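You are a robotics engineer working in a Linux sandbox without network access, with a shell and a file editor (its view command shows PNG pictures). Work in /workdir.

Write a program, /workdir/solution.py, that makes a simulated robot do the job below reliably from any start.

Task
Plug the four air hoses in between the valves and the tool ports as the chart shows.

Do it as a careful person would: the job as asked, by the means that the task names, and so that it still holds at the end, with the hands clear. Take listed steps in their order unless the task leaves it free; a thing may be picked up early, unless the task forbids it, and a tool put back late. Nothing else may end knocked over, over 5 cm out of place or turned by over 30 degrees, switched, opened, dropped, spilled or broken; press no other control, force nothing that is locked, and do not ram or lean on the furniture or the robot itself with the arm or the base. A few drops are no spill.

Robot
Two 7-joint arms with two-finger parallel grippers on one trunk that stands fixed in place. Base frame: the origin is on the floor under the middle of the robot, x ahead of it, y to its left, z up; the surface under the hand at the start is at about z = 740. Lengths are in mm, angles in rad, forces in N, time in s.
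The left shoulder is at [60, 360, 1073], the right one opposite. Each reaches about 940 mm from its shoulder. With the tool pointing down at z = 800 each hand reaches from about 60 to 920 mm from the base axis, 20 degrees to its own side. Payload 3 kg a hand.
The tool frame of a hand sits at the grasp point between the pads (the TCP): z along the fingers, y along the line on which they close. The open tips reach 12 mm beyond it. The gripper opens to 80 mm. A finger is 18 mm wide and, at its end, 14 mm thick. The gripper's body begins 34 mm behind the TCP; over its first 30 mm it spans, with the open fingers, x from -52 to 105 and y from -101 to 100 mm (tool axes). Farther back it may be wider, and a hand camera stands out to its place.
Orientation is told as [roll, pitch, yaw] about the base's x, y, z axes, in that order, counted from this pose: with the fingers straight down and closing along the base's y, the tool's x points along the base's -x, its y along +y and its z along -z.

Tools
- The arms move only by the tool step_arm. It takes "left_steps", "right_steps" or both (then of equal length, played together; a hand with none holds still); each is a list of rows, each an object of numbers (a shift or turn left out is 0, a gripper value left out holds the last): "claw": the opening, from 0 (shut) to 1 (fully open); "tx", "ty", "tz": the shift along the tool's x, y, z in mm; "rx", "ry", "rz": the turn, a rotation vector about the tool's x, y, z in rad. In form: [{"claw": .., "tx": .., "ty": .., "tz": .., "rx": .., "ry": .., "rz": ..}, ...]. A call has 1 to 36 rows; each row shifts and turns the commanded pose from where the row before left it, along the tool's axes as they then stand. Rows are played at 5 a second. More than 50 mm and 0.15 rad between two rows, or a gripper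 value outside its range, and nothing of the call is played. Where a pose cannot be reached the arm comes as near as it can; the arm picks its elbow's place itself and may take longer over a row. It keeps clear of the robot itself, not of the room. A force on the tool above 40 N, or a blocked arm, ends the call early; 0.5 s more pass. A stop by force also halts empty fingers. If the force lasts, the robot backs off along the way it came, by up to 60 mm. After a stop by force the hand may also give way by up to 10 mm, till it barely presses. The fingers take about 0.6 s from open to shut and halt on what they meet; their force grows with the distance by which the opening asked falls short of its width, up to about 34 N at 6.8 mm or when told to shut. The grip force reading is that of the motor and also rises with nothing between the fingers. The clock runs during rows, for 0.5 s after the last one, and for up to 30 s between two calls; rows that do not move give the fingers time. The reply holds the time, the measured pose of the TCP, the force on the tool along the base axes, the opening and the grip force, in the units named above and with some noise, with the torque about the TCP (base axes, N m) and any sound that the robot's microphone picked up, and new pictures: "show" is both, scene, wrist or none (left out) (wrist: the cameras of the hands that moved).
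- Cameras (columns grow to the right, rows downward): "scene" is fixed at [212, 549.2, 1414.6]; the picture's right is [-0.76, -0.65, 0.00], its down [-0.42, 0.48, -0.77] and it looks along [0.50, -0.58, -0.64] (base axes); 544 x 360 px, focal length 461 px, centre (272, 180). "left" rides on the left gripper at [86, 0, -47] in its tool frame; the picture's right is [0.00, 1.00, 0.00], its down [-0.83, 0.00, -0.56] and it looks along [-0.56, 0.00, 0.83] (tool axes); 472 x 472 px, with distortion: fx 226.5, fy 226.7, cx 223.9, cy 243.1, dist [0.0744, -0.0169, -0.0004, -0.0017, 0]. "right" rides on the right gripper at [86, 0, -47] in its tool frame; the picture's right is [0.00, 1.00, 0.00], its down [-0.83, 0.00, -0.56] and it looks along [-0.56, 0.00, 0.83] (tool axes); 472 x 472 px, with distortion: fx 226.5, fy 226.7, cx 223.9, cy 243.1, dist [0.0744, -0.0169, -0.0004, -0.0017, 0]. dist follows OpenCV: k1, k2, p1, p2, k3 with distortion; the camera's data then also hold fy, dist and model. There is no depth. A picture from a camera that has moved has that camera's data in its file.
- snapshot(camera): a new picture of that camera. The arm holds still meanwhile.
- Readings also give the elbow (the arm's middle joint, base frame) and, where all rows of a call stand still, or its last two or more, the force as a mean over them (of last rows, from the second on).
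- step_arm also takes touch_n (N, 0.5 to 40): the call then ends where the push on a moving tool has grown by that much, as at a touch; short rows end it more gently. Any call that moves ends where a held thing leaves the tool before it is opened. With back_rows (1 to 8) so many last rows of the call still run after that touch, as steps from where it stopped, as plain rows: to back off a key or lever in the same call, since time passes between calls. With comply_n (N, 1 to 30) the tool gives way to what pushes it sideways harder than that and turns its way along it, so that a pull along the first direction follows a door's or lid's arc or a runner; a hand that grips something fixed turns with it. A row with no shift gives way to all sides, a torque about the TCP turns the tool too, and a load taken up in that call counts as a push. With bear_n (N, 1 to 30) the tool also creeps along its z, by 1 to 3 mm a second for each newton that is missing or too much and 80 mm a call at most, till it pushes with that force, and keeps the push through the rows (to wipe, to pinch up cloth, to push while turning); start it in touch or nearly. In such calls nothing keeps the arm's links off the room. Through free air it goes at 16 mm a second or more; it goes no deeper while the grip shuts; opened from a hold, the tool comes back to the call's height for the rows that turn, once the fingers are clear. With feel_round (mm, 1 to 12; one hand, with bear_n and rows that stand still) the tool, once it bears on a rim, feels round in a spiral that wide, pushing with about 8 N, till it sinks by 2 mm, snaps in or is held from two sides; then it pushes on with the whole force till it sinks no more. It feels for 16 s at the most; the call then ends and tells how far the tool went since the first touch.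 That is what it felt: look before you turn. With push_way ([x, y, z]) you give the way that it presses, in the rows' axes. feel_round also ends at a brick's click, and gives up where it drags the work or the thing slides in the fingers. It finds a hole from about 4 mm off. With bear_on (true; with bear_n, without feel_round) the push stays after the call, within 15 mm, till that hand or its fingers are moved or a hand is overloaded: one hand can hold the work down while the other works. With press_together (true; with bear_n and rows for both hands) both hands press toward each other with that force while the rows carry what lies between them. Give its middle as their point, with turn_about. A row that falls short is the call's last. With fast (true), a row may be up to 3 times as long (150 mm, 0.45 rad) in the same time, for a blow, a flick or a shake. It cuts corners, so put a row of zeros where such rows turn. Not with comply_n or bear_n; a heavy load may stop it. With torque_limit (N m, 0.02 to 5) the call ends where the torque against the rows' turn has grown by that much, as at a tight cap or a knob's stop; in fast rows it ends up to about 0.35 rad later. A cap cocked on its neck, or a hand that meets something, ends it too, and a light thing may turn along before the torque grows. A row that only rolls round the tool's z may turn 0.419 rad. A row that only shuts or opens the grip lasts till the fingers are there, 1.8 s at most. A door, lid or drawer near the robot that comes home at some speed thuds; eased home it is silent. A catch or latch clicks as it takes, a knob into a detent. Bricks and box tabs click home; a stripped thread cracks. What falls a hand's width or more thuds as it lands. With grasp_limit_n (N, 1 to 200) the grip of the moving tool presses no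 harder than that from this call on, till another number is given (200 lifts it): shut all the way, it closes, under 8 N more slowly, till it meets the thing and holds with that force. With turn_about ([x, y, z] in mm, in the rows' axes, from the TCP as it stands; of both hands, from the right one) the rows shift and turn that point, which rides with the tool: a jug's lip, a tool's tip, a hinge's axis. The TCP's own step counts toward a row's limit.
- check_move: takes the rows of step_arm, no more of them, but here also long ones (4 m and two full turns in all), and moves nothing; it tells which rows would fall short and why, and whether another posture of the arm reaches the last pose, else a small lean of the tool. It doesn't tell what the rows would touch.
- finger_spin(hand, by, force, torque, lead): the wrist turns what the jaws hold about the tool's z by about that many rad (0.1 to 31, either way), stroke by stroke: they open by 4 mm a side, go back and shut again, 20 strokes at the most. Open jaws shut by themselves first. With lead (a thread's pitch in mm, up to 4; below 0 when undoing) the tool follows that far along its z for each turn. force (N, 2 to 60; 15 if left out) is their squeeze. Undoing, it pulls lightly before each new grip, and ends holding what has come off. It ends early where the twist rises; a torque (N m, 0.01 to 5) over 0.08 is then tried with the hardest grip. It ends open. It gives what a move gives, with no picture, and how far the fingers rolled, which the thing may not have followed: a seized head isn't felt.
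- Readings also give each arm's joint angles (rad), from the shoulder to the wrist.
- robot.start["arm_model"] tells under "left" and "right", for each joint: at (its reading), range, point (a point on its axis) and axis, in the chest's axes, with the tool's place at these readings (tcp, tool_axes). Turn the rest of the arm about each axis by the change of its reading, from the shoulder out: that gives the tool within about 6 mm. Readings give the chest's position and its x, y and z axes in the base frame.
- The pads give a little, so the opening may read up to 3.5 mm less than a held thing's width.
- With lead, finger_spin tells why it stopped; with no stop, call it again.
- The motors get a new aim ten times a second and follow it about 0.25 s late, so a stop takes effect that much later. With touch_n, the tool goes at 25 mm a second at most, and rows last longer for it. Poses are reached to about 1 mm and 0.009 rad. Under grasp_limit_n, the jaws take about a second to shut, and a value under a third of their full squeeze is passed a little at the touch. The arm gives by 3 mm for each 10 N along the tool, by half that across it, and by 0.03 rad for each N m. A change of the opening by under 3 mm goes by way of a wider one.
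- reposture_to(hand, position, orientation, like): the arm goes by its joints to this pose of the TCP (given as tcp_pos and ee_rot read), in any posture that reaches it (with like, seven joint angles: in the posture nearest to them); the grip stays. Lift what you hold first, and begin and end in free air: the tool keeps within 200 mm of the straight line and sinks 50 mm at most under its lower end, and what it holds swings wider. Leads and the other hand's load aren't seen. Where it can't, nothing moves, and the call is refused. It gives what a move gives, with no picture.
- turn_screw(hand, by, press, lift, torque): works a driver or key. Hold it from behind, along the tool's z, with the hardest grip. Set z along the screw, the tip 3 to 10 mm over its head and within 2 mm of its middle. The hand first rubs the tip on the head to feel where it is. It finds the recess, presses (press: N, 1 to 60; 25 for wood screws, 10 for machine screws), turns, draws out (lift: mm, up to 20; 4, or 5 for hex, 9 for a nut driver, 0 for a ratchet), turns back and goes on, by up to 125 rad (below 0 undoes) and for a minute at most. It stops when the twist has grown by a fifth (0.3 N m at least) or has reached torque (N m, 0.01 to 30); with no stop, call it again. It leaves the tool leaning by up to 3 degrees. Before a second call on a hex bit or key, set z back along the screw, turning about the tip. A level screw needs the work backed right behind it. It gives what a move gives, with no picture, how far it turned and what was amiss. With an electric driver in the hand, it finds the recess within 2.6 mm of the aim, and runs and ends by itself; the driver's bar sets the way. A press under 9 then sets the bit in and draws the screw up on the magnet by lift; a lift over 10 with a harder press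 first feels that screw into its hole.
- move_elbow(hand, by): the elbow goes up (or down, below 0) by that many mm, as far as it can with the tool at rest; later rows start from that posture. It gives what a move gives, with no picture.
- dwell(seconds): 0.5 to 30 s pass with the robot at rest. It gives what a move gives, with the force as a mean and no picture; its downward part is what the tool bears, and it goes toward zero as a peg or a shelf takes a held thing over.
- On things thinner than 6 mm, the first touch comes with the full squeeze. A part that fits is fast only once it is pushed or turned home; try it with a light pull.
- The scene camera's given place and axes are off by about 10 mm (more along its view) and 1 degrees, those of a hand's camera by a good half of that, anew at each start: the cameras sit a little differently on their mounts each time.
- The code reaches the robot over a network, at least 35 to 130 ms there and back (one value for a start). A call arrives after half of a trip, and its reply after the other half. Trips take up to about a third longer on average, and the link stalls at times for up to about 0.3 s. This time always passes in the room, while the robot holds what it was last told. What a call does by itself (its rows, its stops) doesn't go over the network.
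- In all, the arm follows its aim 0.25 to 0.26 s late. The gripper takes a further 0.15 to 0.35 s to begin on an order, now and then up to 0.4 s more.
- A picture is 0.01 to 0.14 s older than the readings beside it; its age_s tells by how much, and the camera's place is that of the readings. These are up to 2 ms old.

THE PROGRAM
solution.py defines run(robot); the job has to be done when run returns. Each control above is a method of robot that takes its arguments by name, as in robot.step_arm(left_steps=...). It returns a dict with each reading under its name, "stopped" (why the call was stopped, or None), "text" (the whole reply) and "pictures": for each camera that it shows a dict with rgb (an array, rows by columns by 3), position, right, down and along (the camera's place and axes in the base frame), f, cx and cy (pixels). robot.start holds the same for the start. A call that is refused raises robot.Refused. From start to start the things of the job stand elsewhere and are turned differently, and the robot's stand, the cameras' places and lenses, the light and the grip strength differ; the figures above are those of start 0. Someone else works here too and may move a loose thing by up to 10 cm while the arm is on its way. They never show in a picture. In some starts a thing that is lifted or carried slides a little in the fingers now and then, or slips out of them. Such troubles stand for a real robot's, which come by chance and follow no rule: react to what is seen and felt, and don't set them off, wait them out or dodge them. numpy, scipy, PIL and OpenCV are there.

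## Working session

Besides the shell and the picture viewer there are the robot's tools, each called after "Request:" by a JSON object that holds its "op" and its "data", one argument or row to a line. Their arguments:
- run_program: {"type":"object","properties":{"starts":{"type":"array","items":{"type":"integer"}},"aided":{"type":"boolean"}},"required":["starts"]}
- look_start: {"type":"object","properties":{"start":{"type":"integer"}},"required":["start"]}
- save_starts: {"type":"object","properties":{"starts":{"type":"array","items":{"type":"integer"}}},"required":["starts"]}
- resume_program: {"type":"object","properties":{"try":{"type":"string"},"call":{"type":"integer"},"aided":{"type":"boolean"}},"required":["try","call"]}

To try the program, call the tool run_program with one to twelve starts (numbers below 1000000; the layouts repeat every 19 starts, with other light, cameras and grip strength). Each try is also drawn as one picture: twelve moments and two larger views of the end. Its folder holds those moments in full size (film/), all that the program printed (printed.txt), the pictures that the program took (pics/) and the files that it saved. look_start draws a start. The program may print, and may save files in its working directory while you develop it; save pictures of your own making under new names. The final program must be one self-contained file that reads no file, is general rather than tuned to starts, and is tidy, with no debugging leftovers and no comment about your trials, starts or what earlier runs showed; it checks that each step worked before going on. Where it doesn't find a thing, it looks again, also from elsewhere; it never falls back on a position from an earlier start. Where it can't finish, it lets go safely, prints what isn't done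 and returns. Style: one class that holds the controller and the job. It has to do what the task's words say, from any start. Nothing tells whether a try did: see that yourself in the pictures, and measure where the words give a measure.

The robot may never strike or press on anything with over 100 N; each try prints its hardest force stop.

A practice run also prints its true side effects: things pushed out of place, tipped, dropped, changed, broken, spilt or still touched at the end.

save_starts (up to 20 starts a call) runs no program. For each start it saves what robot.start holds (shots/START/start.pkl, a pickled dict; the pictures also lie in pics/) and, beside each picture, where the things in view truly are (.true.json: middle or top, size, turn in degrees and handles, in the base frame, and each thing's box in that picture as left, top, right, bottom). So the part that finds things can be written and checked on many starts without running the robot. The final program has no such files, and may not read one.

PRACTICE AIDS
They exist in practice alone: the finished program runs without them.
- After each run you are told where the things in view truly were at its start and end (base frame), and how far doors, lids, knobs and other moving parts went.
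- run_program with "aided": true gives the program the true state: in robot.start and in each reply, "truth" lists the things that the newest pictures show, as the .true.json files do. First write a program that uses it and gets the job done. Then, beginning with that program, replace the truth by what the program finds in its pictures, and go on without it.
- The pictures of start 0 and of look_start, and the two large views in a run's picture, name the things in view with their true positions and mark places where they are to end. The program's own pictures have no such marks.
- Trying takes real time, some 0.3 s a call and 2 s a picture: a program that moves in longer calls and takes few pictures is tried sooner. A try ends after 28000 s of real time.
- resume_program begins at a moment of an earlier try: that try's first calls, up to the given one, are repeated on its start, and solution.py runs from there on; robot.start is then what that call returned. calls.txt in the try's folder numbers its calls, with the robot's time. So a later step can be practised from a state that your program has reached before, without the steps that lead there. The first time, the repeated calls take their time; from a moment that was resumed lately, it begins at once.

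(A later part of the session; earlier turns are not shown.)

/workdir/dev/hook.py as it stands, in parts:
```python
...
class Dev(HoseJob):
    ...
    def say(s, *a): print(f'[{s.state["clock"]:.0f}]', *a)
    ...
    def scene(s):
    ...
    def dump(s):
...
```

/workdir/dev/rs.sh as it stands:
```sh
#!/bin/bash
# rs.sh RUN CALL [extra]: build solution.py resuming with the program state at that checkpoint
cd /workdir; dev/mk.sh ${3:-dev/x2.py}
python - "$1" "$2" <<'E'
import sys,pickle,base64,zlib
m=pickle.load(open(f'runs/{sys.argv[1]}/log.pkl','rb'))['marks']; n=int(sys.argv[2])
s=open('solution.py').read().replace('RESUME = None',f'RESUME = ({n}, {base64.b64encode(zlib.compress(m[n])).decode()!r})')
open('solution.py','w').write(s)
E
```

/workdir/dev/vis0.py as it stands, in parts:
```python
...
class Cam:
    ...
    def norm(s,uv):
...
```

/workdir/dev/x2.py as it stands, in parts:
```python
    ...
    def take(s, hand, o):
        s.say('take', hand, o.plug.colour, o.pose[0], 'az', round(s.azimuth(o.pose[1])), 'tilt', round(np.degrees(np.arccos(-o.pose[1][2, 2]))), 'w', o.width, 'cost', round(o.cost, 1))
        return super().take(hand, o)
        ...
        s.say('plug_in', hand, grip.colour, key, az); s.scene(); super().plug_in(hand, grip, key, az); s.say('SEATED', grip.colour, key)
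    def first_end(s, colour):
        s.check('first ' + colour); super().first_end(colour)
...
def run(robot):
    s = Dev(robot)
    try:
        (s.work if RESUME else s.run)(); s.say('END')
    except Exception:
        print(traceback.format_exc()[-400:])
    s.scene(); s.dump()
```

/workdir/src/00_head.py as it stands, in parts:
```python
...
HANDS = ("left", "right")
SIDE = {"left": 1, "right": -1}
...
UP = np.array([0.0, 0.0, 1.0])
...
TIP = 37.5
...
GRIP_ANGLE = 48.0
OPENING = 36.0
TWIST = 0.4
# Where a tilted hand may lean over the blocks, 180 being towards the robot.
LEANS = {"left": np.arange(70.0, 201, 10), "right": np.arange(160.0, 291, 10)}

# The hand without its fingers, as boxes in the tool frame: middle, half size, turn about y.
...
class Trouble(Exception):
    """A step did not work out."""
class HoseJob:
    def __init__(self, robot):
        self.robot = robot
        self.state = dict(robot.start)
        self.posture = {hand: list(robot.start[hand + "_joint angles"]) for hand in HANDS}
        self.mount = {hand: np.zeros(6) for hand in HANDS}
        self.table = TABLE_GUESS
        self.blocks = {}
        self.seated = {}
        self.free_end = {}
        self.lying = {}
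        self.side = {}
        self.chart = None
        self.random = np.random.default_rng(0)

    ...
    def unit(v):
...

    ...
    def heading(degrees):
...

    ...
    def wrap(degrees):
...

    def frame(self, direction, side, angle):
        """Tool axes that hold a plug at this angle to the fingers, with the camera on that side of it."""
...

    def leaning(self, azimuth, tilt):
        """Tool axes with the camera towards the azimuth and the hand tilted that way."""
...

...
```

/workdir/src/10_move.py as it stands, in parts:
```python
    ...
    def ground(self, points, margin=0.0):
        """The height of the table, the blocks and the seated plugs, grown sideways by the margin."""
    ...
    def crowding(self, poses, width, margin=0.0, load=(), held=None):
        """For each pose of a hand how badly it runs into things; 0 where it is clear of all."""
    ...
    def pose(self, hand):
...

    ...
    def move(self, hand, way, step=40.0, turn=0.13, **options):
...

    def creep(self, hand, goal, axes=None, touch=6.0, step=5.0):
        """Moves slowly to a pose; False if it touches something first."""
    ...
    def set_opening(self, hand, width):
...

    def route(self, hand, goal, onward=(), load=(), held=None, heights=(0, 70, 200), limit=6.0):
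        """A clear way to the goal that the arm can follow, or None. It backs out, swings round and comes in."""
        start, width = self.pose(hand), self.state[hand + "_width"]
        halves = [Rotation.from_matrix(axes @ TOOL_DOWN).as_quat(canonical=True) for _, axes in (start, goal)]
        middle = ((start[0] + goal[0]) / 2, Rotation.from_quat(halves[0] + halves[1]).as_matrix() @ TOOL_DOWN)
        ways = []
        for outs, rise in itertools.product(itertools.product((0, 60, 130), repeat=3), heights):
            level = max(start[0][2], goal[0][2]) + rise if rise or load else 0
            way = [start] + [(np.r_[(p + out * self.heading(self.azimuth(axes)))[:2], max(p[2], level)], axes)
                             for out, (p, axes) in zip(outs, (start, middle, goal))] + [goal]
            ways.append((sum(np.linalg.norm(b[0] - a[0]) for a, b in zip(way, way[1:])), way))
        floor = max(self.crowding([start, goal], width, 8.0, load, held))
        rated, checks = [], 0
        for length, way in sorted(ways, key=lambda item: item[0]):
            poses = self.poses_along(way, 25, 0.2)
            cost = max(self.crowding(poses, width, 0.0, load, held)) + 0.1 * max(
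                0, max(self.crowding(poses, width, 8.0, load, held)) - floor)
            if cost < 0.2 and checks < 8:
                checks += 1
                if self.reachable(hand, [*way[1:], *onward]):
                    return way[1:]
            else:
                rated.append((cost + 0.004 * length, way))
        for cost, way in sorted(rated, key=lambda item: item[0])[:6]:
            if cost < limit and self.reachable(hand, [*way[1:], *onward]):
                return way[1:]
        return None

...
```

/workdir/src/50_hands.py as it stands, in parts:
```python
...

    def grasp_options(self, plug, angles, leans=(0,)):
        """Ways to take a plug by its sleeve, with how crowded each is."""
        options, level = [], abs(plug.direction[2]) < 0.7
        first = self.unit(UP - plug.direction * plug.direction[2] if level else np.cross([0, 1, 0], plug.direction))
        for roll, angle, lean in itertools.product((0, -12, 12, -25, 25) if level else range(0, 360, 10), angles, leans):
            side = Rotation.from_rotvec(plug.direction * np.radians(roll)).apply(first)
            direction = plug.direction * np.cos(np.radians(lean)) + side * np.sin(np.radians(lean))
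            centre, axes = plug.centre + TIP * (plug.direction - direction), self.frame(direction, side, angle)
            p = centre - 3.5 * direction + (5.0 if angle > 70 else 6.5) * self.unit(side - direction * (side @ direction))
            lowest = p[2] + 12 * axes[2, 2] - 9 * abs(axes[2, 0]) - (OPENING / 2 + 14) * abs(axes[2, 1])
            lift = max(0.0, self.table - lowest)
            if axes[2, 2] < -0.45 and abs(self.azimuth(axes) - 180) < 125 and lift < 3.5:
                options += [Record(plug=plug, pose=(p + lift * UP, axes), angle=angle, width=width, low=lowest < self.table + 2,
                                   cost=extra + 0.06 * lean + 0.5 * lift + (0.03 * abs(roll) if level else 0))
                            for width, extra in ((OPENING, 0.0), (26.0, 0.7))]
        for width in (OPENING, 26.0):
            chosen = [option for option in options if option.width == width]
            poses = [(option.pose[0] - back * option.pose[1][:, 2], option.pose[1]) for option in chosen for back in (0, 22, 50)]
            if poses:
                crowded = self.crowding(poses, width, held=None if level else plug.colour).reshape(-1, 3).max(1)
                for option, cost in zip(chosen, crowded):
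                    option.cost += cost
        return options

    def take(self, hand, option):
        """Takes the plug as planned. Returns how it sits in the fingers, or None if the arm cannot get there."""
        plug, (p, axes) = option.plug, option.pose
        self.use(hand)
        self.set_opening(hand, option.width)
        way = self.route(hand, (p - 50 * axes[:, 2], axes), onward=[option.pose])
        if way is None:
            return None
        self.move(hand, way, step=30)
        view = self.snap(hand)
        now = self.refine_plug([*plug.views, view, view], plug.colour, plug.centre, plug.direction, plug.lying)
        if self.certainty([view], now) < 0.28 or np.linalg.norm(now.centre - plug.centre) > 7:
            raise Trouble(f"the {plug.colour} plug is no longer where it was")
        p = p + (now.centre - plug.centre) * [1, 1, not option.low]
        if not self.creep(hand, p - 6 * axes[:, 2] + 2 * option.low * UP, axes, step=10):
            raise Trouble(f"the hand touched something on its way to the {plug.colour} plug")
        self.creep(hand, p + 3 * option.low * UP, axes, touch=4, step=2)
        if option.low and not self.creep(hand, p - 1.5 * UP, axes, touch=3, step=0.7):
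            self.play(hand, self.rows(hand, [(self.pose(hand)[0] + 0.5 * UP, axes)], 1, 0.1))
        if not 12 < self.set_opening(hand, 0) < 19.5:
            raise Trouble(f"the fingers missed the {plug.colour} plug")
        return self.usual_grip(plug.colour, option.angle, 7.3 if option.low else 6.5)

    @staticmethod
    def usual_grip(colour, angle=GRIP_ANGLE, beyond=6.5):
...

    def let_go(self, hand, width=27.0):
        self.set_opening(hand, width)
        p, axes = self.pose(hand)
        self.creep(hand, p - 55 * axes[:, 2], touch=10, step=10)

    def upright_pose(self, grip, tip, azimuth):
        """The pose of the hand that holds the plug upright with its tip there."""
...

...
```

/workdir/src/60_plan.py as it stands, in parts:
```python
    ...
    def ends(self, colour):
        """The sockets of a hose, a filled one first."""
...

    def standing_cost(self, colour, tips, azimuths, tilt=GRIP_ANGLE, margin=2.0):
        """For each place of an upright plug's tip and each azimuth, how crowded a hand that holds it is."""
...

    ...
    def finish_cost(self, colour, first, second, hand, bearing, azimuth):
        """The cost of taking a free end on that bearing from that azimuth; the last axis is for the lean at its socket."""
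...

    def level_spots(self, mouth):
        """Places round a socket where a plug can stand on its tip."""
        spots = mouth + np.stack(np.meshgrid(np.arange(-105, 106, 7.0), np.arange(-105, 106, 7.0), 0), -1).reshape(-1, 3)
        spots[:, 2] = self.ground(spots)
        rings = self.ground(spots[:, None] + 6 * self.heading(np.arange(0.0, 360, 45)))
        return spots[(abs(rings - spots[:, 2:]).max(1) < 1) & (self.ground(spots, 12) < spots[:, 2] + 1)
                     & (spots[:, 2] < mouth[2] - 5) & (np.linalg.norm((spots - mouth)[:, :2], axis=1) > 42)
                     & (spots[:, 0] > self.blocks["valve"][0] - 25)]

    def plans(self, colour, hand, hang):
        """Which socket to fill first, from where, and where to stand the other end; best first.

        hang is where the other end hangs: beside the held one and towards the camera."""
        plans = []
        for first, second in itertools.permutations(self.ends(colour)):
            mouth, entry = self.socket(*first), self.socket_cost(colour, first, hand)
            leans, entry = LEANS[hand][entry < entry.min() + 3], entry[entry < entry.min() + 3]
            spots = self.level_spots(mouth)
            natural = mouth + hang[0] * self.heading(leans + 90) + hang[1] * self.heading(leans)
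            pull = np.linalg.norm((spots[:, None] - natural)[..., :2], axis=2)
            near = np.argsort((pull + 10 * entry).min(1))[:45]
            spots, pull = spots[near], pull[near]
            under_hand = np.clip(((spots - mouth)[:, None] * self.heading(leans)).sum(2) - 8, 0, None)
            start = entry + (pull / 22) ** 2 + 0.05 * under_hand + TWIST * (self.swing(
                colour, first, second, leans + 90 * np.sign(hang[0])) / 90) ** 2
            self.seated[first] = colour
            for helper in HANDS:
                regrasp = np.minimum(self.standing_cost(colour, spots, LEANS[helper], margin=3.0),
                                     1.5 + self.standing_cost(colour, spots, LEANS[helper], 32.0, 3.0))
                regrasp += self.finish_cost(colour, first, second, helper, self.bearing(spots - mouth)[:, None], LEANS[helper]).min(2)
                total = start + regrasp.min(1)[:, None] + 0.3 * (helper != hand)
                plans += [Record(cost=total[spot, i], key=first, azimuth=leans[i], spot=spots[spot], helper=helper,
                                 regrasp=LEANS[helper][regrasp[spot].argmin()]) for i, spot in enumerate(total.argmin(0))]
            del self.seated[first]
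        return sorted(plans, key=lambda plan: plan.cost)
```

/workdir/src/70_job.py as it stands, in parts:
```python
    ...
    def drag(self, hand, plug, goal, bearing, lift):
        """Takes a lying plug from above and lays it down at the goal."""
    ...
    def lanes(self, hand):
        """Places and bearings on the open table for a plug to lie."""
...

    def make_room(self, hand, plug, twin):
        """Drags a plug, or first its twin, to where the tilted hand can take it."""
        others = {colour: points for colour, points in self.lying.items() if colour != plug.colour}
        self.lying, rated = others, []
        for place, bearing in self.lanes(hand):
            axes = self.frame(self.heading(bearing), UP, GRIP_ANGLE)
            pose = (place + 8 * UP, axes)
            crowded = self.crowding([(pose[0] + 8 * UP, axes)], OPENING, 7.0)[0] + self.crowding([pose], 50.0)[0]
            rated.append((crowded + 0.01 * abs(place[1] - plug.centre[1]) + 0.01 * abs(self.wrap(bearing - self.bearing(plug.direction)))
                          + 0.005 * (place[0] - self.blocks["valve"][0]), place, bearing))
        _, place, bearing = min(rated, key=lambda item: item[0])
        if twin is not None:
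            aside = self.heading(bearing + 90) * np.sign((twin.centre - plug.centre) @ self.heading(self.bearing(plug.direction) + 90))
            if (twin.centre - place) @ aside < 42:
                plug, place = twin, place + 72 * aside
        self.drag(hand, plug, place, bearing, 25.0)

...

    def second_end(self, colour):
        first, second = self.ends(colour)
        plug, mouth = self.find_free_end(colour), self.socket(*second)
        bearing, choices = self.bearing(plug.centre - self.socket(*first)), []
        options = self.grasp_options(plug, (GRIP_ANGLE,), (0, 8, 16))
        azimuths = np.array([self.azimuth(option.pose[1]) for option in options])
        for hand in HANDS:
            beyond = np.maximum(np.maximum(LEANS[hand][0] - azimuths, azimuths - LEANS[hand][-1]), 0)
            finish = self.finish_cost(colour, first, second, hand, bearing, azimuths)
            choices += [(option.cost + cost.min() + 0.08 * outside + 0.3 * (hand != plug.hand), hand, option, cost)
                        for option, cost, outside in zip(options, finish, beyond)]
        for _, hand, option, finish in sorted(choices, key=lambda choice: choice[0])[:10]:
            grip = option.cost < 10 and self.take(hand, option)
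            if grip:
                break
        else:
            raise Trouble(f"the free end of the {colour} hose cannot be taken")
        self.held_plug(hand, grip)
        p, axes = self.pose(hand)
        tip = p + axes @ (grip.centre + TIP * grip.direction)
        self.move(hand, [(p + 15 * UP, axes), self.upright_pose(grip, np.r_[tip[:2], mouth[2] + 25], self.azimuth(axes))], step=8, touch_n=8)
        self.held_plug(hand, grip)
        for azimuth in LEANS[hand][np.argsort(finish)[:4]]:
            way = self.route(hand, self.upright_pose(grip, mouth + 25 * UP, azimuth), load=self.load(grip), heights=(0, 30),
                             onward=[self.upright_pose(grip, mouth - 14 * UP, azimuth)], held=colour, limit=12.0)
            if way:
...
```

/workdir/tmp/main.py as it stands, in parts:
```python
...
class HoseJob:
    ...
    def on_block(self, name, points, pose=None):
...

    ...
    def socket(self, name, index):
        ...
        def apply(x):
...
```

View /workdir/runs/017_start0/film.png

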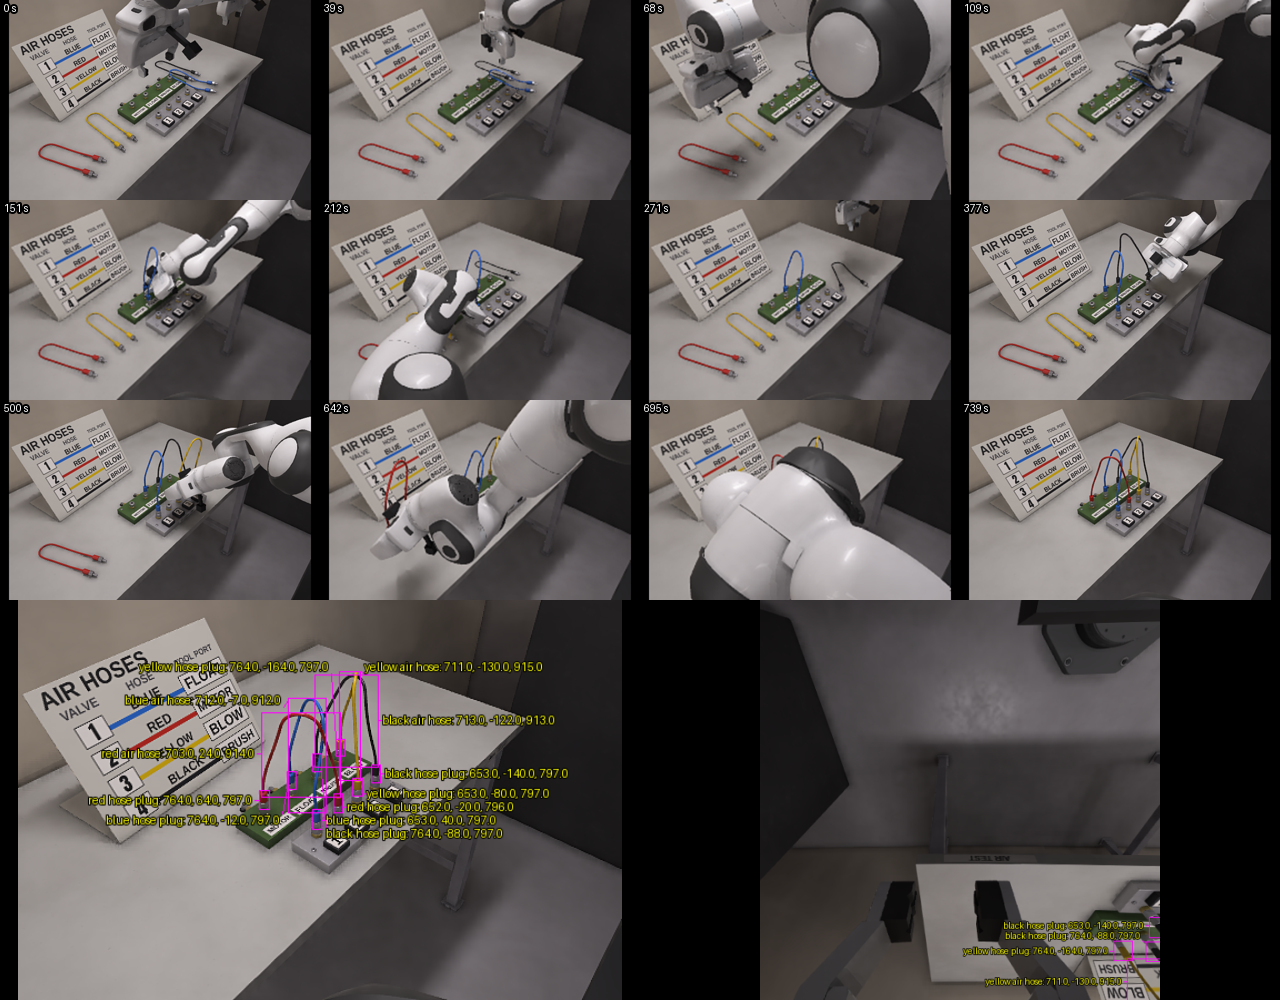

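```bash
cd /workdir && cat > tmp/ed.py <<'EOF'
def rep(p,old,new):
    p='/workdir/'+p; s=open(p).read(); assert s.count(old)==1,(p,old,s.count(old)); open(p,'w').write(s.replace(old,new))
def method(p,name,new):
    """replace a whole method (with decorator) by new text"""
    import re
    p='/workdir/'+p; s=open(p).read()
    m=re.search(r'(    @staticmethod\n)?    def '+name+r'\(.*?(?=^    (?:def |@|# ---)|^\S|\Z)',s,re.S|re.M); assert m,name
    open(p,'w').write(s[:m.start()]+(new.strip('\n')+'\n\n' if new else '')+s[m.end():])
EOF
cat > tmp/e1.py <<'EOF'
from ed import *
rep('src/00_head.py',"        self.chart = None\n","        self.grip = {}\n        self.chart = None\n")
rep('src/00_head.py',"TWIST = 0.4\n","TWIST = 0.4\n# A free end that is stood on its tip slides about this far towards the other end.\nSLIDE = 8.0\n")
rep('src/10_move.py','''        floor = max(self.crowding([start, goal], width, 8.0, load, held))
''','''        floor, roomy_floor = (max(self.crowding([start, goal], width, margin, load, held)) for margin in (0.0, 8.0))
''')
rep('src/10_move.py','''            cost = max(self.crowding(poses, width, 0.0, load, held)) + 0.1 * max(
                0, max(self.crowding(poses, width, 8.0, load, held)) - floor)
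''','''            cost = max(self.crowding(poses, width, 0.0, load, held)) - floor + 0.1 * max(
                0, max(self.crowding(poses, width, 8.0, load, held)) - roomy_floor)
''')
rep('src/10_move.py','''                rated.append((cost + 0.004 * length, way))
        for cost, way in sorted(rated, key=lambda item: item[0])[:6]:''','''                rated.append((cost + 0.004 * length, cost, way))
        for _, cost, way in sorted(rated, key=lambda item: item[0])[:6]:''')
method('src/60_plan.py','level_spots','''
    def level_spots(self, mouth):
        """Places round a socket where a plug can be stood on its tip, and where it will settle."""
        spots = mouth + np.stack(np.meshgrid(np.arange(-108, 109, 6.0), np.arange(-108, 109, 6.0), 0), -1).reshape(-1, 3)
        spots[:, 2] = self.ground(spots)
        slide = SLIDE * self.unit((mouth - spots) * [1, 1, 0])
        good = ((spots[:, 2] < mouth[2] - 5) & (np.linalg.norm((spots - mouth)[:, :2], axis=1) > 39 + SLIDE)
                & (spots[:, 0] > self.blocks["valve"][0] - 25) & (self.ground(spots + slide, 12) < spots[:, 2] + 1))
        for part in (0, 1, 2):
            ring = (spots + part * slide)[:, None] + 6.5 * self.heading(np.arange(0.0, 360, 45))
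            good &= abs(self.ground(ring) - spots[:, 2:]).max(1) < 1
        return spots[good], (spots + slide)[good]

    def regrasp_cost(self, colour, first, second, hand, tips):
        """For each place of the free end and each lean, the cost of taking it there and plugging it in."""
        return (np.minimum(self.standing_cost(colour, tips, LEANS[hand], margin=3.0),
                           1.5 + self.standing_cost(colour, tips, LEANS[hand], 32.0, 3.0))
                + self.finish_cost(colour, first, second, hand, self.bearing(tips - self.socket(*first))[:, None], LEANS[hand]).min(2))
''')
rep('src/60_plan.py',"            spots = self.level_spots(mouth)\n","            spots, settled = self.level_spots(mouth)\n")
rep('src/60_plan.py',"spots, pull = spots[near], pull[near]","spots, settled, pull = spots[near], settled[near], pull[near]")
rep('src/60_plan.py','''                regrasp = np.minimum(self.standing_cost(colour, spots, LEANS[helper], margin=3.0),
                                     1.5 + self.standing_cost(colour, spots, LEANS[helper], 32.0, 3.0))
                regrasp += self.finish_cost(colour, first, second, helper, self.bearing(spots - mouth)[:, None], LEANS[helper]).min(2)
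''','''                regrasp = self.regrasp_cost(colour, first, second, helper, settled)
''')

method('src/50_hands.py','grasp_options','''
    def grasp_options(self, plug, angles, leans=(0,), behind=0.0):
        """Ways to take a plug by its sleeve, or by the hose that far behind it, with how crowded each is."""
        options, level = [], abs(plug.direction[2]) < 0.7
        first = self.unit(UP - plug.direction * plug.direction[2] if level else np.cross([0, 1, 0], plug.direction))
        floor = float(self.ground(plug.centre - behind * plug.direction))
        for roll, angle, lean in itertools.product((0, -12, 12, -25, 25) if level else range(0, 360, 10), angles, leans):
            side = Rotation.from_rotvec(plug.direction * np.radians(roll)).apply(first)
            direction = plug.direction * np.cos(np.radians(lean)) + side * np.sin(np.radians(lean))
            centre, axes = plug.centre + TIP * (plug.direction - direction), self.frame(direction, side, angle)
            p = centre - (3.5 + behind) * direction + (5.0 if angle > 70 or behind else 6.5) * self.unit(
                side - direction * (side @ direction))
            lowest = p[2] + 12 * axes[2, 2] - 9 * abs(axes[2, 0]) - (OPENING / 2 + 14) * abs(axes[2, 1])
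            lift = max(0.0, floor - lowest)
            if axes[2, 2] < -0.45 and abs(self.azimuth(axes) - 180) < 125 and lift < 3.5:
                options += [Record(plug=plug, pose=(p + lift * UP, axes), angle=angle, width=width, low=lowest < floor + 2,
                                   behind=behind, cost=extra + 0.06 * lean + 0.5 * lift + (0.03 * abs(roll) if level else 0))
                            for width, extra in ((OPENING, 0.0), (26.0, 0.7))]
        for width in (OPENING, 26.0):
            chosen = [option for option in options if option.width == width]
            poses = [(option.pose[0] - back * option.pose[1][:, 2], option.pose[1]) for option in chosen for back in (0, 22, 50)]
            if poses:
                crowded = self.crowding(poses, width, held=None if level else plug.colour).reshape(-1, 3).max(1)
                for option, cost in zip(chosen, crowded):
                    option.cost += cost
        return sorted(options, key=lambda option: option.cost)
''')
rep('src/50_hands.py','''        if not 12 < self.set_opening(hand, 0) < 19.5:
            raise Trouble(f"the fingers missed the {plug.colour} plug")
        return self.usual_grip(plug.colour, option.angle, 7.3 if option.low else 6.5)
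''','''        width = self.set_opening(hand, 0)
        if not (2 < width < 19.5 if option.behind else 12 < width < 19.5):
            raise Trouble(f"the fingers missed the {plug.colour} plug")
        grip = self.grip[hand] = self.usual_grip(plug.colour, option.angle, 7.3 if option.low else 6.5)
        grip.centre = grip.centre + option.behind * grip.direction
        return grip
''')
rep('src/50_hands.py','''        self.set_opening(hand, width)
        p, axes = self.pose(hand)
        self.creep(hand, p - 55''','''        self.grip.pop(hand, None)
        self.set_opening(hand, width)
        p, axes = self.pose(hand)
        self.creep(hand, p - 55''')

rep('src/70_job.py','''    def second_end(self, colour):
''','''    def stand_free_end(self, hand):
        """Stands the held free end on its tip where it is best taken again."""
        grip = self.grip[hand]
        first, second = self.ends(grip.colour)
        mouth, (p, axes) = self.socket(*first), self.pose(hand)
        tip, (spots, settled) = p + axes @ (grip.centre + TIP * grip.direction), self.level_spots(mouth)
        cost = (((np.linalg.norm((spots - mouth)[:, :2], axis=1) - 60) / 22) ** 2 + 0.02 * np.linalg.norm((spots - tip)[:, :2], axis=1)
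                + 0.05 * self.random.random() * (spots - tip) @ self.heading(360 * self.random.random()))
        near = np.argsort(cost)[:60]
        regrasp = {helper: self.regrasp_cost(grip.colour, first, second, helper, settled[near]) for helper in HANDS}
        helper = min(HANDS, key=lambda helper: (regrasp[helper].min(1) + cost[near]).min())
        stances = [self.upright_pose(grip, np.zeros(3), azimuth) for azimuth in LEANS[hand]]
        crowded = np.array([self.crowding([(spot + q, turned) for q, turned in stances], 27.0, held=grip.colour) for spot in spots[near]])
        total = crowded + (regrasp[helper].min(1) + cost[near])[:, None] + 0.01 * abs(LEANS[hand] - self.azimuth(axes))
        self.creep(hand, p + max(0, mouth[2] + 12 - tip[2]) * UP, touch=10)
        for choice in np.argsort(total, axis=None)[:6]:
            i, lean = np.unravel_index(choice, total.shape)
            spot, azimuth = settled[near[i]], LEANS[hand][lean]
            down = self.upright_pose(grip, spot - UP, azimuth)
            way = self.route(hand, self.upright_pose(grip, np.r_[spot[:2], mouth[2] + 15], azimuth), onward=[down],
                             load=self.load(grip), heights=(0, 30), held=grip.colour, limit=15.0)
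            if way:
                self.move(hand, way, step=12, turn=0.08)
                self.creep(hand, *down, touch=2, step=2)
                self.free_end[grip.colour] = Record(centre=spot + TIP * UP, direction=-UP, hand=helper,
                                                    azimuth=LEANS[helper][regrasp[helper][i].argmin()])
                break
        self.let_go(hand)

    def shift_free_end(self, plug):
        """Takes an awkwardly placed free end as best it can and stands it somewhere better."""
        options = [option for behind in (0, 22, 35) for option in self.grasp_options(plug, (GRIP_ANGLE, 65, 85), (0,), behind)]
        choices = [(option.cost + 0.02 * option.behind + 0.03 * (option.angle - GRIP_ANGLE) + 0.08 * self.overreach(hand, option), hand, option)
                   for option in options for hand in HANDS]
        for _, hand, option in sorted(choices, key=lambda choice: choice[0])[:12]:
            if option.cost < 12 and self.take(hand, option):
                return self.stand_free_end(hand)
        raise Trouble(f"the free end of the {plug.colour} hose cannot be taken")

    def overreach(self, hand, option):
        """By how many degrees a grasp leans further round than this hand does well."""
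        azimuth = self.azimuth(option.pose[1])
        return max(LEANS[hand][0] - azimuth, azimuth - LEANS[hand][-1], 0)

    def second_end(self, colour):
''')
rep('src/70_job.py','''            beyond = np.maximum(np.maximum(LEANS[hand][0] - azimuths, azimuths - LEANS[hand][-1]), 0)
''','')
rep('src/70_job.py','''            choices += [(option.cost + cost.min() + 0.08 * outside + 0.3 * (hand != plug.hand), hand, option, cost)
                        for option, cost, outside in zip(options, finish, beyond)]
        for _, hand, option, finish in sorted(choices, key=lambda choice: choice[0])[:10]:
            grip = option.cost < 10 and self.take(hand, option)
            if grip:
                break
        else:
            raise Trouble(f"the free end of the {colour} hose cannot be taken")
''','''            choices += [(option.cost + cost.min() + 0.08 * self.overreach(hand, option) + 0.3 * (hand != plug.hand), hand, option, cost)
                        for option, cost in zip(options, finish) if option.cost < 4]
        for _, hand, option, finish in sorted(choices, key=lambda choice: choice[0])[:6]:
            grip = self.take(hand, option)
            if grip:
                break
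        else:
            return self.shift_free_end(plug)
''')
method('src/70_job.py','connect','''
    def lay_down(self, hand):
        """Lays a hose that hangs from the hand back on the open table."""
        grip = self.grip[hand]
        place, bearing = self.free_lane(hand, grip.colour, self.on_block("valve", [0, SIDE[hand] * 300, 0]), 180.0)
        axes = self.frame(self.heading(bearing), UP, grip.angle)
        p, raised = place - axes @ grip.centre, self.leaning(bearing, min(grip.angle, GRIP_ANGLE))
        self.creep(hand, np.r_[self.pose(hand)[0][:2], max(self.pose(hand)[0][2], self.table + 170)], touch=10, step=8)
        beyond = 70 * self.heading(bearing + 180)
        way = self.route(hand, (p + beyond + 200 * UP, raised), load=self.load(grip), heights=(0, 30), held=grip.colour, limit=30.0)
        if way:
            self.move(hand, [*way, (p + beyond + 110 * UP, raised), (p + 30 * UP, axes)], step=15, turn=0.1)
            self.creep(hand, p, touch=3, step=3)
        self.side[grip.colour] = hand
        self.let_go(hand, 30.0)

    def recover(self):
        """Puts down what is held, and backs the hands off."""
        for hand in HANDS:
            try:
                if hand in self.grip and self.state[hand + "_width"] > 2:
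                    (self.stand_free_end if self.grip[hand].colour in self.seated.values() else self.lay_down)(hand)
            except (Trouble, self.robot.Refused) as trouble:
                print(f"Could not put the hose down as planned: {trouble}")
            p = self.pose(hand)[0]
            if hand in self.grip or p[2] < self.table + 110:
                self.let_go(hand, max(27.0, self.state[hand + "_width"]))

    def connected(self, colour):
        return all(key in self.seated for key in self.chart[colour].items())

    def connect(self, colour):
        for _ in range(8):
            if self.connected(colour):
                return
            try:
                (self.second_end if colour in self.seated.values() else self.first_end)(colour)
            except (Trouble, self.robot.Refused) as trouble:
                print(f"Trying again: {trouble}")
                self.recover()
''')
method('src/70_job.py','make_room','''
    def free_lane(self, hand, colour, near, near_bearing):
        """The place and bearing on the open table, clear of the other hoses, that is nearest to the given ones."""
        self.lying.pop(colour, None)
        rated = []
        for place, bearing in self.lanes(hand):
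            axes = self.frame(self.heading(bearing), UP, GRIP_ANGLE)
            crowded = self.crowding([(place + 16 * UP, axes)], OPENING, 7.0)[0] + self.crowding([(place + 8 * UP, axes)], 50.0)[0]
            rated.append((crowded + 0.01 * abs(place[1] - near[1]) + 0.01 * abs(self.wrap(bearing - near_bearing))
                          + 0.005 * place[0], place, bearing))
        return min(rated, key=lambda item: item[0])[1:]

    def make_room(self, hand, plug, twin):
        """Drags a plug, or first its twin, to where the tilted hand can take it."""
        place, bearing = self.free_lane(hand, plug.colour, plug.centre, self.bearing(plug.direction))
        if twin is not None:
            aside = self.heading(bearing + 90) * np.sign((twin.centre - plug.centre) @ self.heading(self.bearing(plug.direction) + 90))
            if (twin.centre - place) @ aside < 42:
                plug, place = twin, place + 72 * aside
        self.drag(hand, plug, place, bearing, 25.0)
''')
rep('dev/x2.py','''    def first_end(s, colour):''','''    def recover(s):
        s.say('RECOVER', {h: s.state[h + '_width'] for h in HANDS}); s.scene(); super().recover()
    def stand_free_end(s, hand):
        super().stand_free_end(hand); s.say('stood', [p.centre for p in s.free_end.values()])
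    def first_end(s, colour):''')
rep('dev/x2.py',"'w', o.width,","'w', o.width, 'angle', o.angle, 'behind', o.behind,")
rep('dev/x2.py',"    s.scene(); s.dump()","    s.scene(); s.dump(); print('seated', s.seated)")
EOF
cd tmp && python e1.py && cd .. && dev/rs.sh 017_start4 219
```

```text
(no output)
```

Request:
{"op": "resume_program", "data": {
  "try": "runs/017_start4",
  "call": 219,
  "aided": true
}}

```text
start 4: the program ran to its end; ended at 1401 s after 674 calls; force stops 0; side effects: none; picture: runs/018_start4/film.png
truly, at the start (base frame, mm): blue air hose middle [716.0, -236.0, 762.0]; blue hose plug middle [597.0, -261.0, 748.0], turned -63.0 degrees; blue hose plug middle [622.0, -311.0, 748.0], turned -63.0 degrees; red air hose middle [703.0, 208.0, 744.0]; red hose plug middle [581.0, 233.0, 748.0], turned -89.0 degrees; red hose plug middle [583.0, 177.0, 748.0], turned -88.0 degrees; yellow air hose middle [785.0, 143.0, 746.0]; yellow hose plug middle [683.0, 208.0, 748.0], turned -115.0 degrees; yellow hose plug middle [659.0, 157.0, 748.0], turned -115.0 degrees; black air hose middle [829.0, -295.0, 744.0]; black hose plug middle [708.0, -268.0, 748.0], turned -89.0 degrees; black hose plug middle [708.0, -324.0, 748.0], turned -89.0 degrees
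truly, at the end (base frame, mm): blue air hose middle [694.0, -45.0, 872.0]; blue hose plug middle [652.0, 40.0, 796.0], turned -7.0 degrees; blue hose plug middle [764.0, -12.0, 797.0], turned -27.0 degrees; red air hose middle [677.0, 80.0, 810.0]; red hose plug middle [764.0, 64.0, 797.0], turned 128.0 degrees; red hose plug middle [758.0, 173.0, 751.0], turned 132.0 degrees; yellow air hose middle [793.0, 124.0, 757.0]; yellow hose plug middle [676.0, 147.0, 749.0], turned 71.0 degrees; yellow hose plug middle [682.0, 180.0, 750.0], turned 82.0 degrees; black air hose middle [723.0, -86.0, 820.0]; black hose plug middle [652.0, -140.0, 797.0], turned -4.0 degrees; black hose plug middle [679.0, -193.0, 752.0], turned -18.0 degrees
left {'bear_n': 27} [652.7  -1.3 813.2] F [-3.3, 0.2, 26.3]  
[1281]     left {'bear_n': 4} [650.2  -1.6 832.1] F [-0.4, -0.9, 0.3]  
[1286]     left {'bear_n': 27} [652.6  -3.  813.7] F [-3.7, 2.7, 26.5]  
[1288]     left {'bear_n': 4} [650.7  -4.8 830.2] F [-0.2, -0.4, 0.8]  
[1293]     left {'bear_n': 27} [653.1   0.9 815.1] F [-1.3, -3.6, 24.1]  
[1294]     left {'bear_n': 4} [650.5   1.7 832.9] F [-0.3, -3.5, -0.6]  
[1298]    held #104 w=15.0 prior mid [ 8.3  0.  16.2] 48 fit [16.4  0.7 12.2] 35 s=0.06 true mid [ 7.6 -0.5 15.8] tilt 0
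[1300]     left {'touch_n': 4} [651.7  -9.3 833.5] F [0.3, 2.3, 0.8]  the force on the tool changed by as much as was asked; the commanded pose now li
[1315]     left {'bear_n': 5, 'feel_round': 5} [647.2  -1.7 821.9] F [-0.6, -1.3, 2.5]  it sank and bears again, or is held from two sides; the commanded pose is now th
[1318]     left {'bear_n': 27} [649.8  -1.4 813.1] F [-3.0, -0.1, 24.8]  
[1319]     left {'bear_n': 4} [647.5  -1.6 831.7] F [-0.9, -3.2, 0.3]  
[1324]     left {'bear_n': 27} [650.   -3.2 813.9] F [-5.3, 4.8, 26.8]  
[1326]     left {'bear_n': 4} [647.8  -4.9 829.5] F [0.9, 0.1, 0.4]  
[1331]     left {'bear_n': 27} [650.9   0.9 815.1] F [-1.9, -0.6, 24.1]  
[1333]     left {'bear_n': 4} [649.3   1.6 833. ] F [-0.1, -2.0, 0.1]  
[1336]    held #105 w=15.0 prior mid [ 8.3  0.  16.2] 48 fit [ 9.3  1.7 14.9] 42 s=0.09 true mid [ 7.9  0.1 15.6] tilt 0
[1338]     left {'touch_n': 4} [651.4  -9.9 832. ] F [-1.1, 3.0, 0.6]  the force on the tool changed by as much as was asked; the commanded pose now li
[1354]     left {'bear_n': 5, 'feel_round': 5} [645.7  -2.5 821.6] F [-0.8, -0.2, 3.3]  it sank and bears again, or is held from two sides; the commanded pose is now th
[1356]     left {'bear_n': 27} [647.8  -1.7 813.1] F [-3.0, 1.9, 24.7]  
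[1358]     left {'bear_n': 4} [645.2  -2.  831.5] F [-0.7, -1.3, -0.1]  
[1363]     left {'bear_n': 27} [647.4  -3.7 813.7] F [-6.9, 4.7, 27.9]  
[1364]     left {'bear_n': 4} [645.8  -5.4 829.8] F [-0.9, -0.3, 0.1]  
[1369]     left {'bear_n': 27} [647.9   0.4 815.7] F [-2.1, -1.4, 24.9]  
[1371]     left {'bear_n': 4} [646.2   2.1 834. ] F [-0.6, -2.1, 0.2]  
Trying again: the red plug did not go into its socket
[1373] RECOVER {'left': 15.0, 'right': 35.9}
[1393] stood [array([611.9,  28. , 770.1]), array([723.8,  70. , 801.7])]
[1401] END
real 1072 calls 428 checks 110 views 106
seated {('port', 1): 'blue', ('valve', 0): 'blue', ('valve', 3): 'black', ('port', 0): 'red'}
```

```bash
cd /workdir; grep -vE "bear_n|held #" runs/018_start4/printed.txt | cut -c1-190 | head -90
```

```text
[335] == second black call 219
[343] free #[0, 1, 2] [ 698.1 -129.6  761.7] [-0.26, 0.06, -0.97] 0.69 [([652.0, -140.0, 797.0], 0.0, 2), ([698.0, -131.0, 764.0], 1.0, 17)]
[343] take right black [ 707.4 -130.5  777. ] az 179 tilt 17 w 36.0 angle 48.0 behind 0.0 cost 2.7
Trying again: the black plug is no longer where it was
[352] RECOVER {'left': 26.8, 'right': 35.9}
[355] == second black call 238
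[366] free #[4, 5, 6] [ 690.6 -153.6  758.8] [-0.36, -0.6, -0.72] 0.65 [([652.0, -140.0, 797.0], 0.0, 2), ([691.0, -153.0, 759.0], 5.0, 43)]
[366] take right black [ 706.  -124.4  799.3] az 225 tilt 15 w 36.0 angle 48.0 behind 35 cost 0.1
Trying again: the black plug is no longer where it was
[373] RECOVER {'left': 26.8, 'right': 35.4}
[376] == second black call 257
[386] free #[8, 9, 10] [ 679.  -193.7  751.9] [-0.53, -0.77, -0.36] 0.55 [([652.0, -140.0, 797.0], -4.0, 2), ([679.0, -193.0, 752.0], -18.0, 69)]
Trying again: the free end of the black hose cannot be taken
[386] RECOVER {'left': 26.8, 'right': 35.9}
[386] == second black call 270
[399] free #[11, 12, 13] [617.7 -85.  765.1] [0.32, 0.87, -0.38] 0.43 [([652.0, -140.0, 797.0], -4.0, 2), ([679.0, -193.0, 752.0], -18.0, 69)]
[399] take left black [ 601.9 -128.4  792.9] az 70 tilt 17 w 26.0 angle 85 behind 35 cost 8.0
Trying again: the black plug is no longer where it was
[414] RECOVER {'left': 26.8, 'right': 35.9}
[417] == second black call 291
Trying again: the free end of the black hose was not found
[430] RECOVER {'left': 26.8, 'right': 35.9}
[430] == second black call 299
[434] free #[16] [ 632.5 -143.1  804.1] [-0.52, -0.14, -0.84] 0.71 [([652.0, -140.0, 797.0], -4.0, 2), ([679.0, -193.0, 752.0], -18.0, 68)]
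[434] take right black [ 636.7 -143.9  821.8] az 209 tilt 19 w 36.0 angle 48.0 behind 0.0 cost 0.8
Trying again: the black plug is no longer where it was
[438] RECOVER {'left': 26.8, 'right': 35.9}
[438] == second black call 308
[448] free #[18, 19, 20] [593.5 -56.6 748. ] [-0.39, 0.84, -0.39] 0.39 [([652.0, -140.0, 797.0], -4.0, 2), ([679.0, -193.0, 752.0], -18.0, 68)]
Trying again: the free end of the black hose cannot be taken
[448] RECOVER {'left': 26.8, 'right': 35.9}
[448] == second black call 321
[460] free #[21, 22, 23] [624.1  32.5 766.5] [0.9, 0.33, -0.26] 0.43 [([652.0, -140.0, 797.0], -4.0, 2), ([679.0, -193.0, 752.0], -18.0, 68)]
Trying again: the free end of the black hose cannot be taken
[460] RECOVER {'left': 26.8, 'right': 35.9}
[460] == first yellow call 334
[480] scan left #24 {'yellow': [([670.0, 152.0], 156, 0.73), ([694.0, 203.0], 156, 0.67)], 'red': [([596.0, 178.0], 183, 0.81), ([594.0, 234.0], 182, 0.8)]}
[480]   plan yellow [-55.   5.] 14.3 ('port', 3) 70.0 [ 824.5 -193.6  740.2] right 270.0 2s
[480]   plan yellow [55.  5.] 10.9 ('port', 3) 70.0 [ 716.5 -169.6  764.2] right 240.0 3s
[480] drag yellow [670.3 152.  748.3] -> [614.8 112.7 748.2] 160.0 25.0
[480] take left yellow [673.5 150.6 754.1] az 156 tilt 15 w 26.0 angle 105 behind 0.0 cost 1.8
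[495]     left {'touch_n': 4} [673.  150.3 759. ] F [-0.7, 0.7, 1.1]  the force on the tool changed by as much as was asked; the commanded pose now li
[515] scan left #27 {'yellow': [([617.0, 112.0], 176, 0.79), ([639.0, 213.0], 156, 0.74)], 'red': [([596.0, 178.0], 183, 0.81), ([594.0, 234.0], 182, 0.79)]}
[515]   plan yellow [-55.   5.] 14.3 ('port', 3) 70.0 [ 824.5 -193.6  740.2] right 270.0 4s
[515]   plan yellow [55.  5.] 10.9 ('port', 3) 70.0 [ 716.5 -169.6  764.2] right 240.0 5s
[515] drag yellow [639.1 212.5 748.6] -> [639.4 180.4 748.2] 160.0 25.0
[515] take left yellow [642.3 211.1 753.6] az 156 tilt 0 w 26.0 angle 90 behind 0.0 cost 4.7
[535]     left {'touch_n': 4} [642.9 211.9 758.6] F [0.0, -0.1, 2.4]  the force on the tool changed by as much as was asked; the commanded pose now li
[555] scan left #30 {'yellow': [([624.0, 127.0], 169, 0.81), ([635.0, 176.0], 169, 0.72)], 'red': [([589.0, 235.0], 181, 0.8), ([595.0, 153.0], 194, 0.78)]}
[555]   plan yellow [-55.   5.] 14.3 ('port', 3) 70.0 [ 824.5 -193.6  740.2] right 270.0 3s
[555]   plan yellow [55.  5.] 10.9 ('port', 3) 70.0 [ 716.5 -169.6  764.2] right 240.0 3s
[555] take left yellow [638.7 174.9 755.9] az 169 tilt 41 w 36.0 angle 48.0 behind 0.0 cost 1.6
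Trying again: the fingers missed the yellow plug
[581] RECOVER {'left': 19.5, 'right': 35.9}
[585] == first yellow call 406
[592] scan left #33 {'yellow': [([624.0, 127.0], 168, 0.8), ([636.0, 181.0], 169, 0.71)], 'red': [([593.0, 169.0], 182, 0.82), ([589.0, 235.0], 178, 0.82)]}
[592]   plan yellow [-55.   5.] 14.3 ('port', 3) 70.0 [ 824.5 -193.6  740.2] right 270.0 2s
[592]   plan yellow [55.  5.] 10.9 ('port', 3) 70.0 [ 716.5 -169.6  764.2] right 240.0 2s
[592] take left yellow [638.9 180.6 756.1] az 169 tilt 41 w 36.0 angle 48.0 behind 0.0 cost 0.4
Trying again: the fingers missed the yellow plug
[616] RECOVER {'left': 20.0, 'right': 35.9}
[620] == first yellow call 428
[627] scan left #36 {'yellow': [([624.0, 127.0], 168, 0.8), ([637.0, 185.0], 168, 0.72)], 'red': [([593.0, 175.0], 178, 0.82), ([590.0, 234.0], 178, 0.81)]}
[627]   plan yellow [-55.   5.] 14.3 ('port', 3) 70.0 [ 824.5 -193.6  740.2] right 270.0 2s
[627]   plan yellow [55.  5.] 10.9 ('port', 3) 70.0 [ 716.5 -169.6  764.2] right 240.0 2s
[627] take left yellow [639.8 184.6 755.5] az 168 tilt 41 w 36.0 angle 48.0 behind 0.0 cost 0.3
Trying again: the fingers missed the yellow plug
[651] RECOVER {'left': 19.8, 'right': 35.9}
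[655] == first yellow call 451
[662] scan left #39 {'yellow': [([624.0, 127.0], 169, 0.79), ([637.0, 189.0], 166, 0.72)], 'red': [([591.0, 234.0], 178, 0.81), ([593.0, 181.0], 176, 0.81)]}
[662]   plan yellow [-55.   5.] 14.3 ('port', 3) 70.0 [ 824.5 -193.6  740.2] right 270.0 2s
[662]   plan yellow [55.  5.] 10.9 ('port', 3) 70.0 [ 716.5 -169.6  764.2] right 240.0 2s
[662] take left yellow [640.7 188.3 755.6] az 166 tilt 41 w 36.0 angle 48.0 behind 0.0 cost 0.2
Trying again: the fingers missed the yellow plug
[687] RECOVER {'left': 19.9, 'right': 35.9}
[691] == first yellow call 474
[698] scan left #42 {'yellow': [([624.0, 127.0], 168, 0.79), ([639.0, 193.0], 164, 0.71)], 'red': [([592.0, 234.0], 178, 0.82), ([593.0, 187.0], 173, 0.81)]}
[698]   plan yellow [-55.   5.] 14.3 ('port', 3) 70.0 [ 824.5 -193.6  740.2] right 270.0 2s
[698]   plan yellow [55.  5.] 10.9 ('port', 3) 70.0 [ 716.5 -169.6  764.2] right 240.0 2s
[698] take left yellow [641.8 192.2 755.7] az 164 tilt 39 w 36.0 angle 48.0 behind 0.0 cost 0.2
Trying again: the fingers missed the yellow plug
[722] RECOVER {'left': 20.0, 'right': 35.9}
[726] == first yellow call 496
[733] scan left #45 {'yellow': [([624.0, 127.0], 168, 0.79), ([640.0, 196.0], 163, 0.71)], 'red': [([594.0, 190.0], 173, 0.81), ([593.0, 234.0], 178, 0.8)]}
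[733]   plan yellow [-55.   5.] 14.3 ('port', 3) 70.0 [ 824.5 -193.6  740.2] right 270.0 2s
[733]   plan yellow [55.  5.] 10.9 ('port', 3) 70.0 [ 716.5 -169.6  764.2] right 240.0 4s
[733] take left yellow [643.  194.7 755.7] az 163 tilt 40 w 36.0 angle 48.0 behind 0.0 cost 0.3
Trying again: the fingers missed the yellow plug
[758] RECOVER {'left': 19.7, 'right': 35.9}
[763] == first yellow call 518
```

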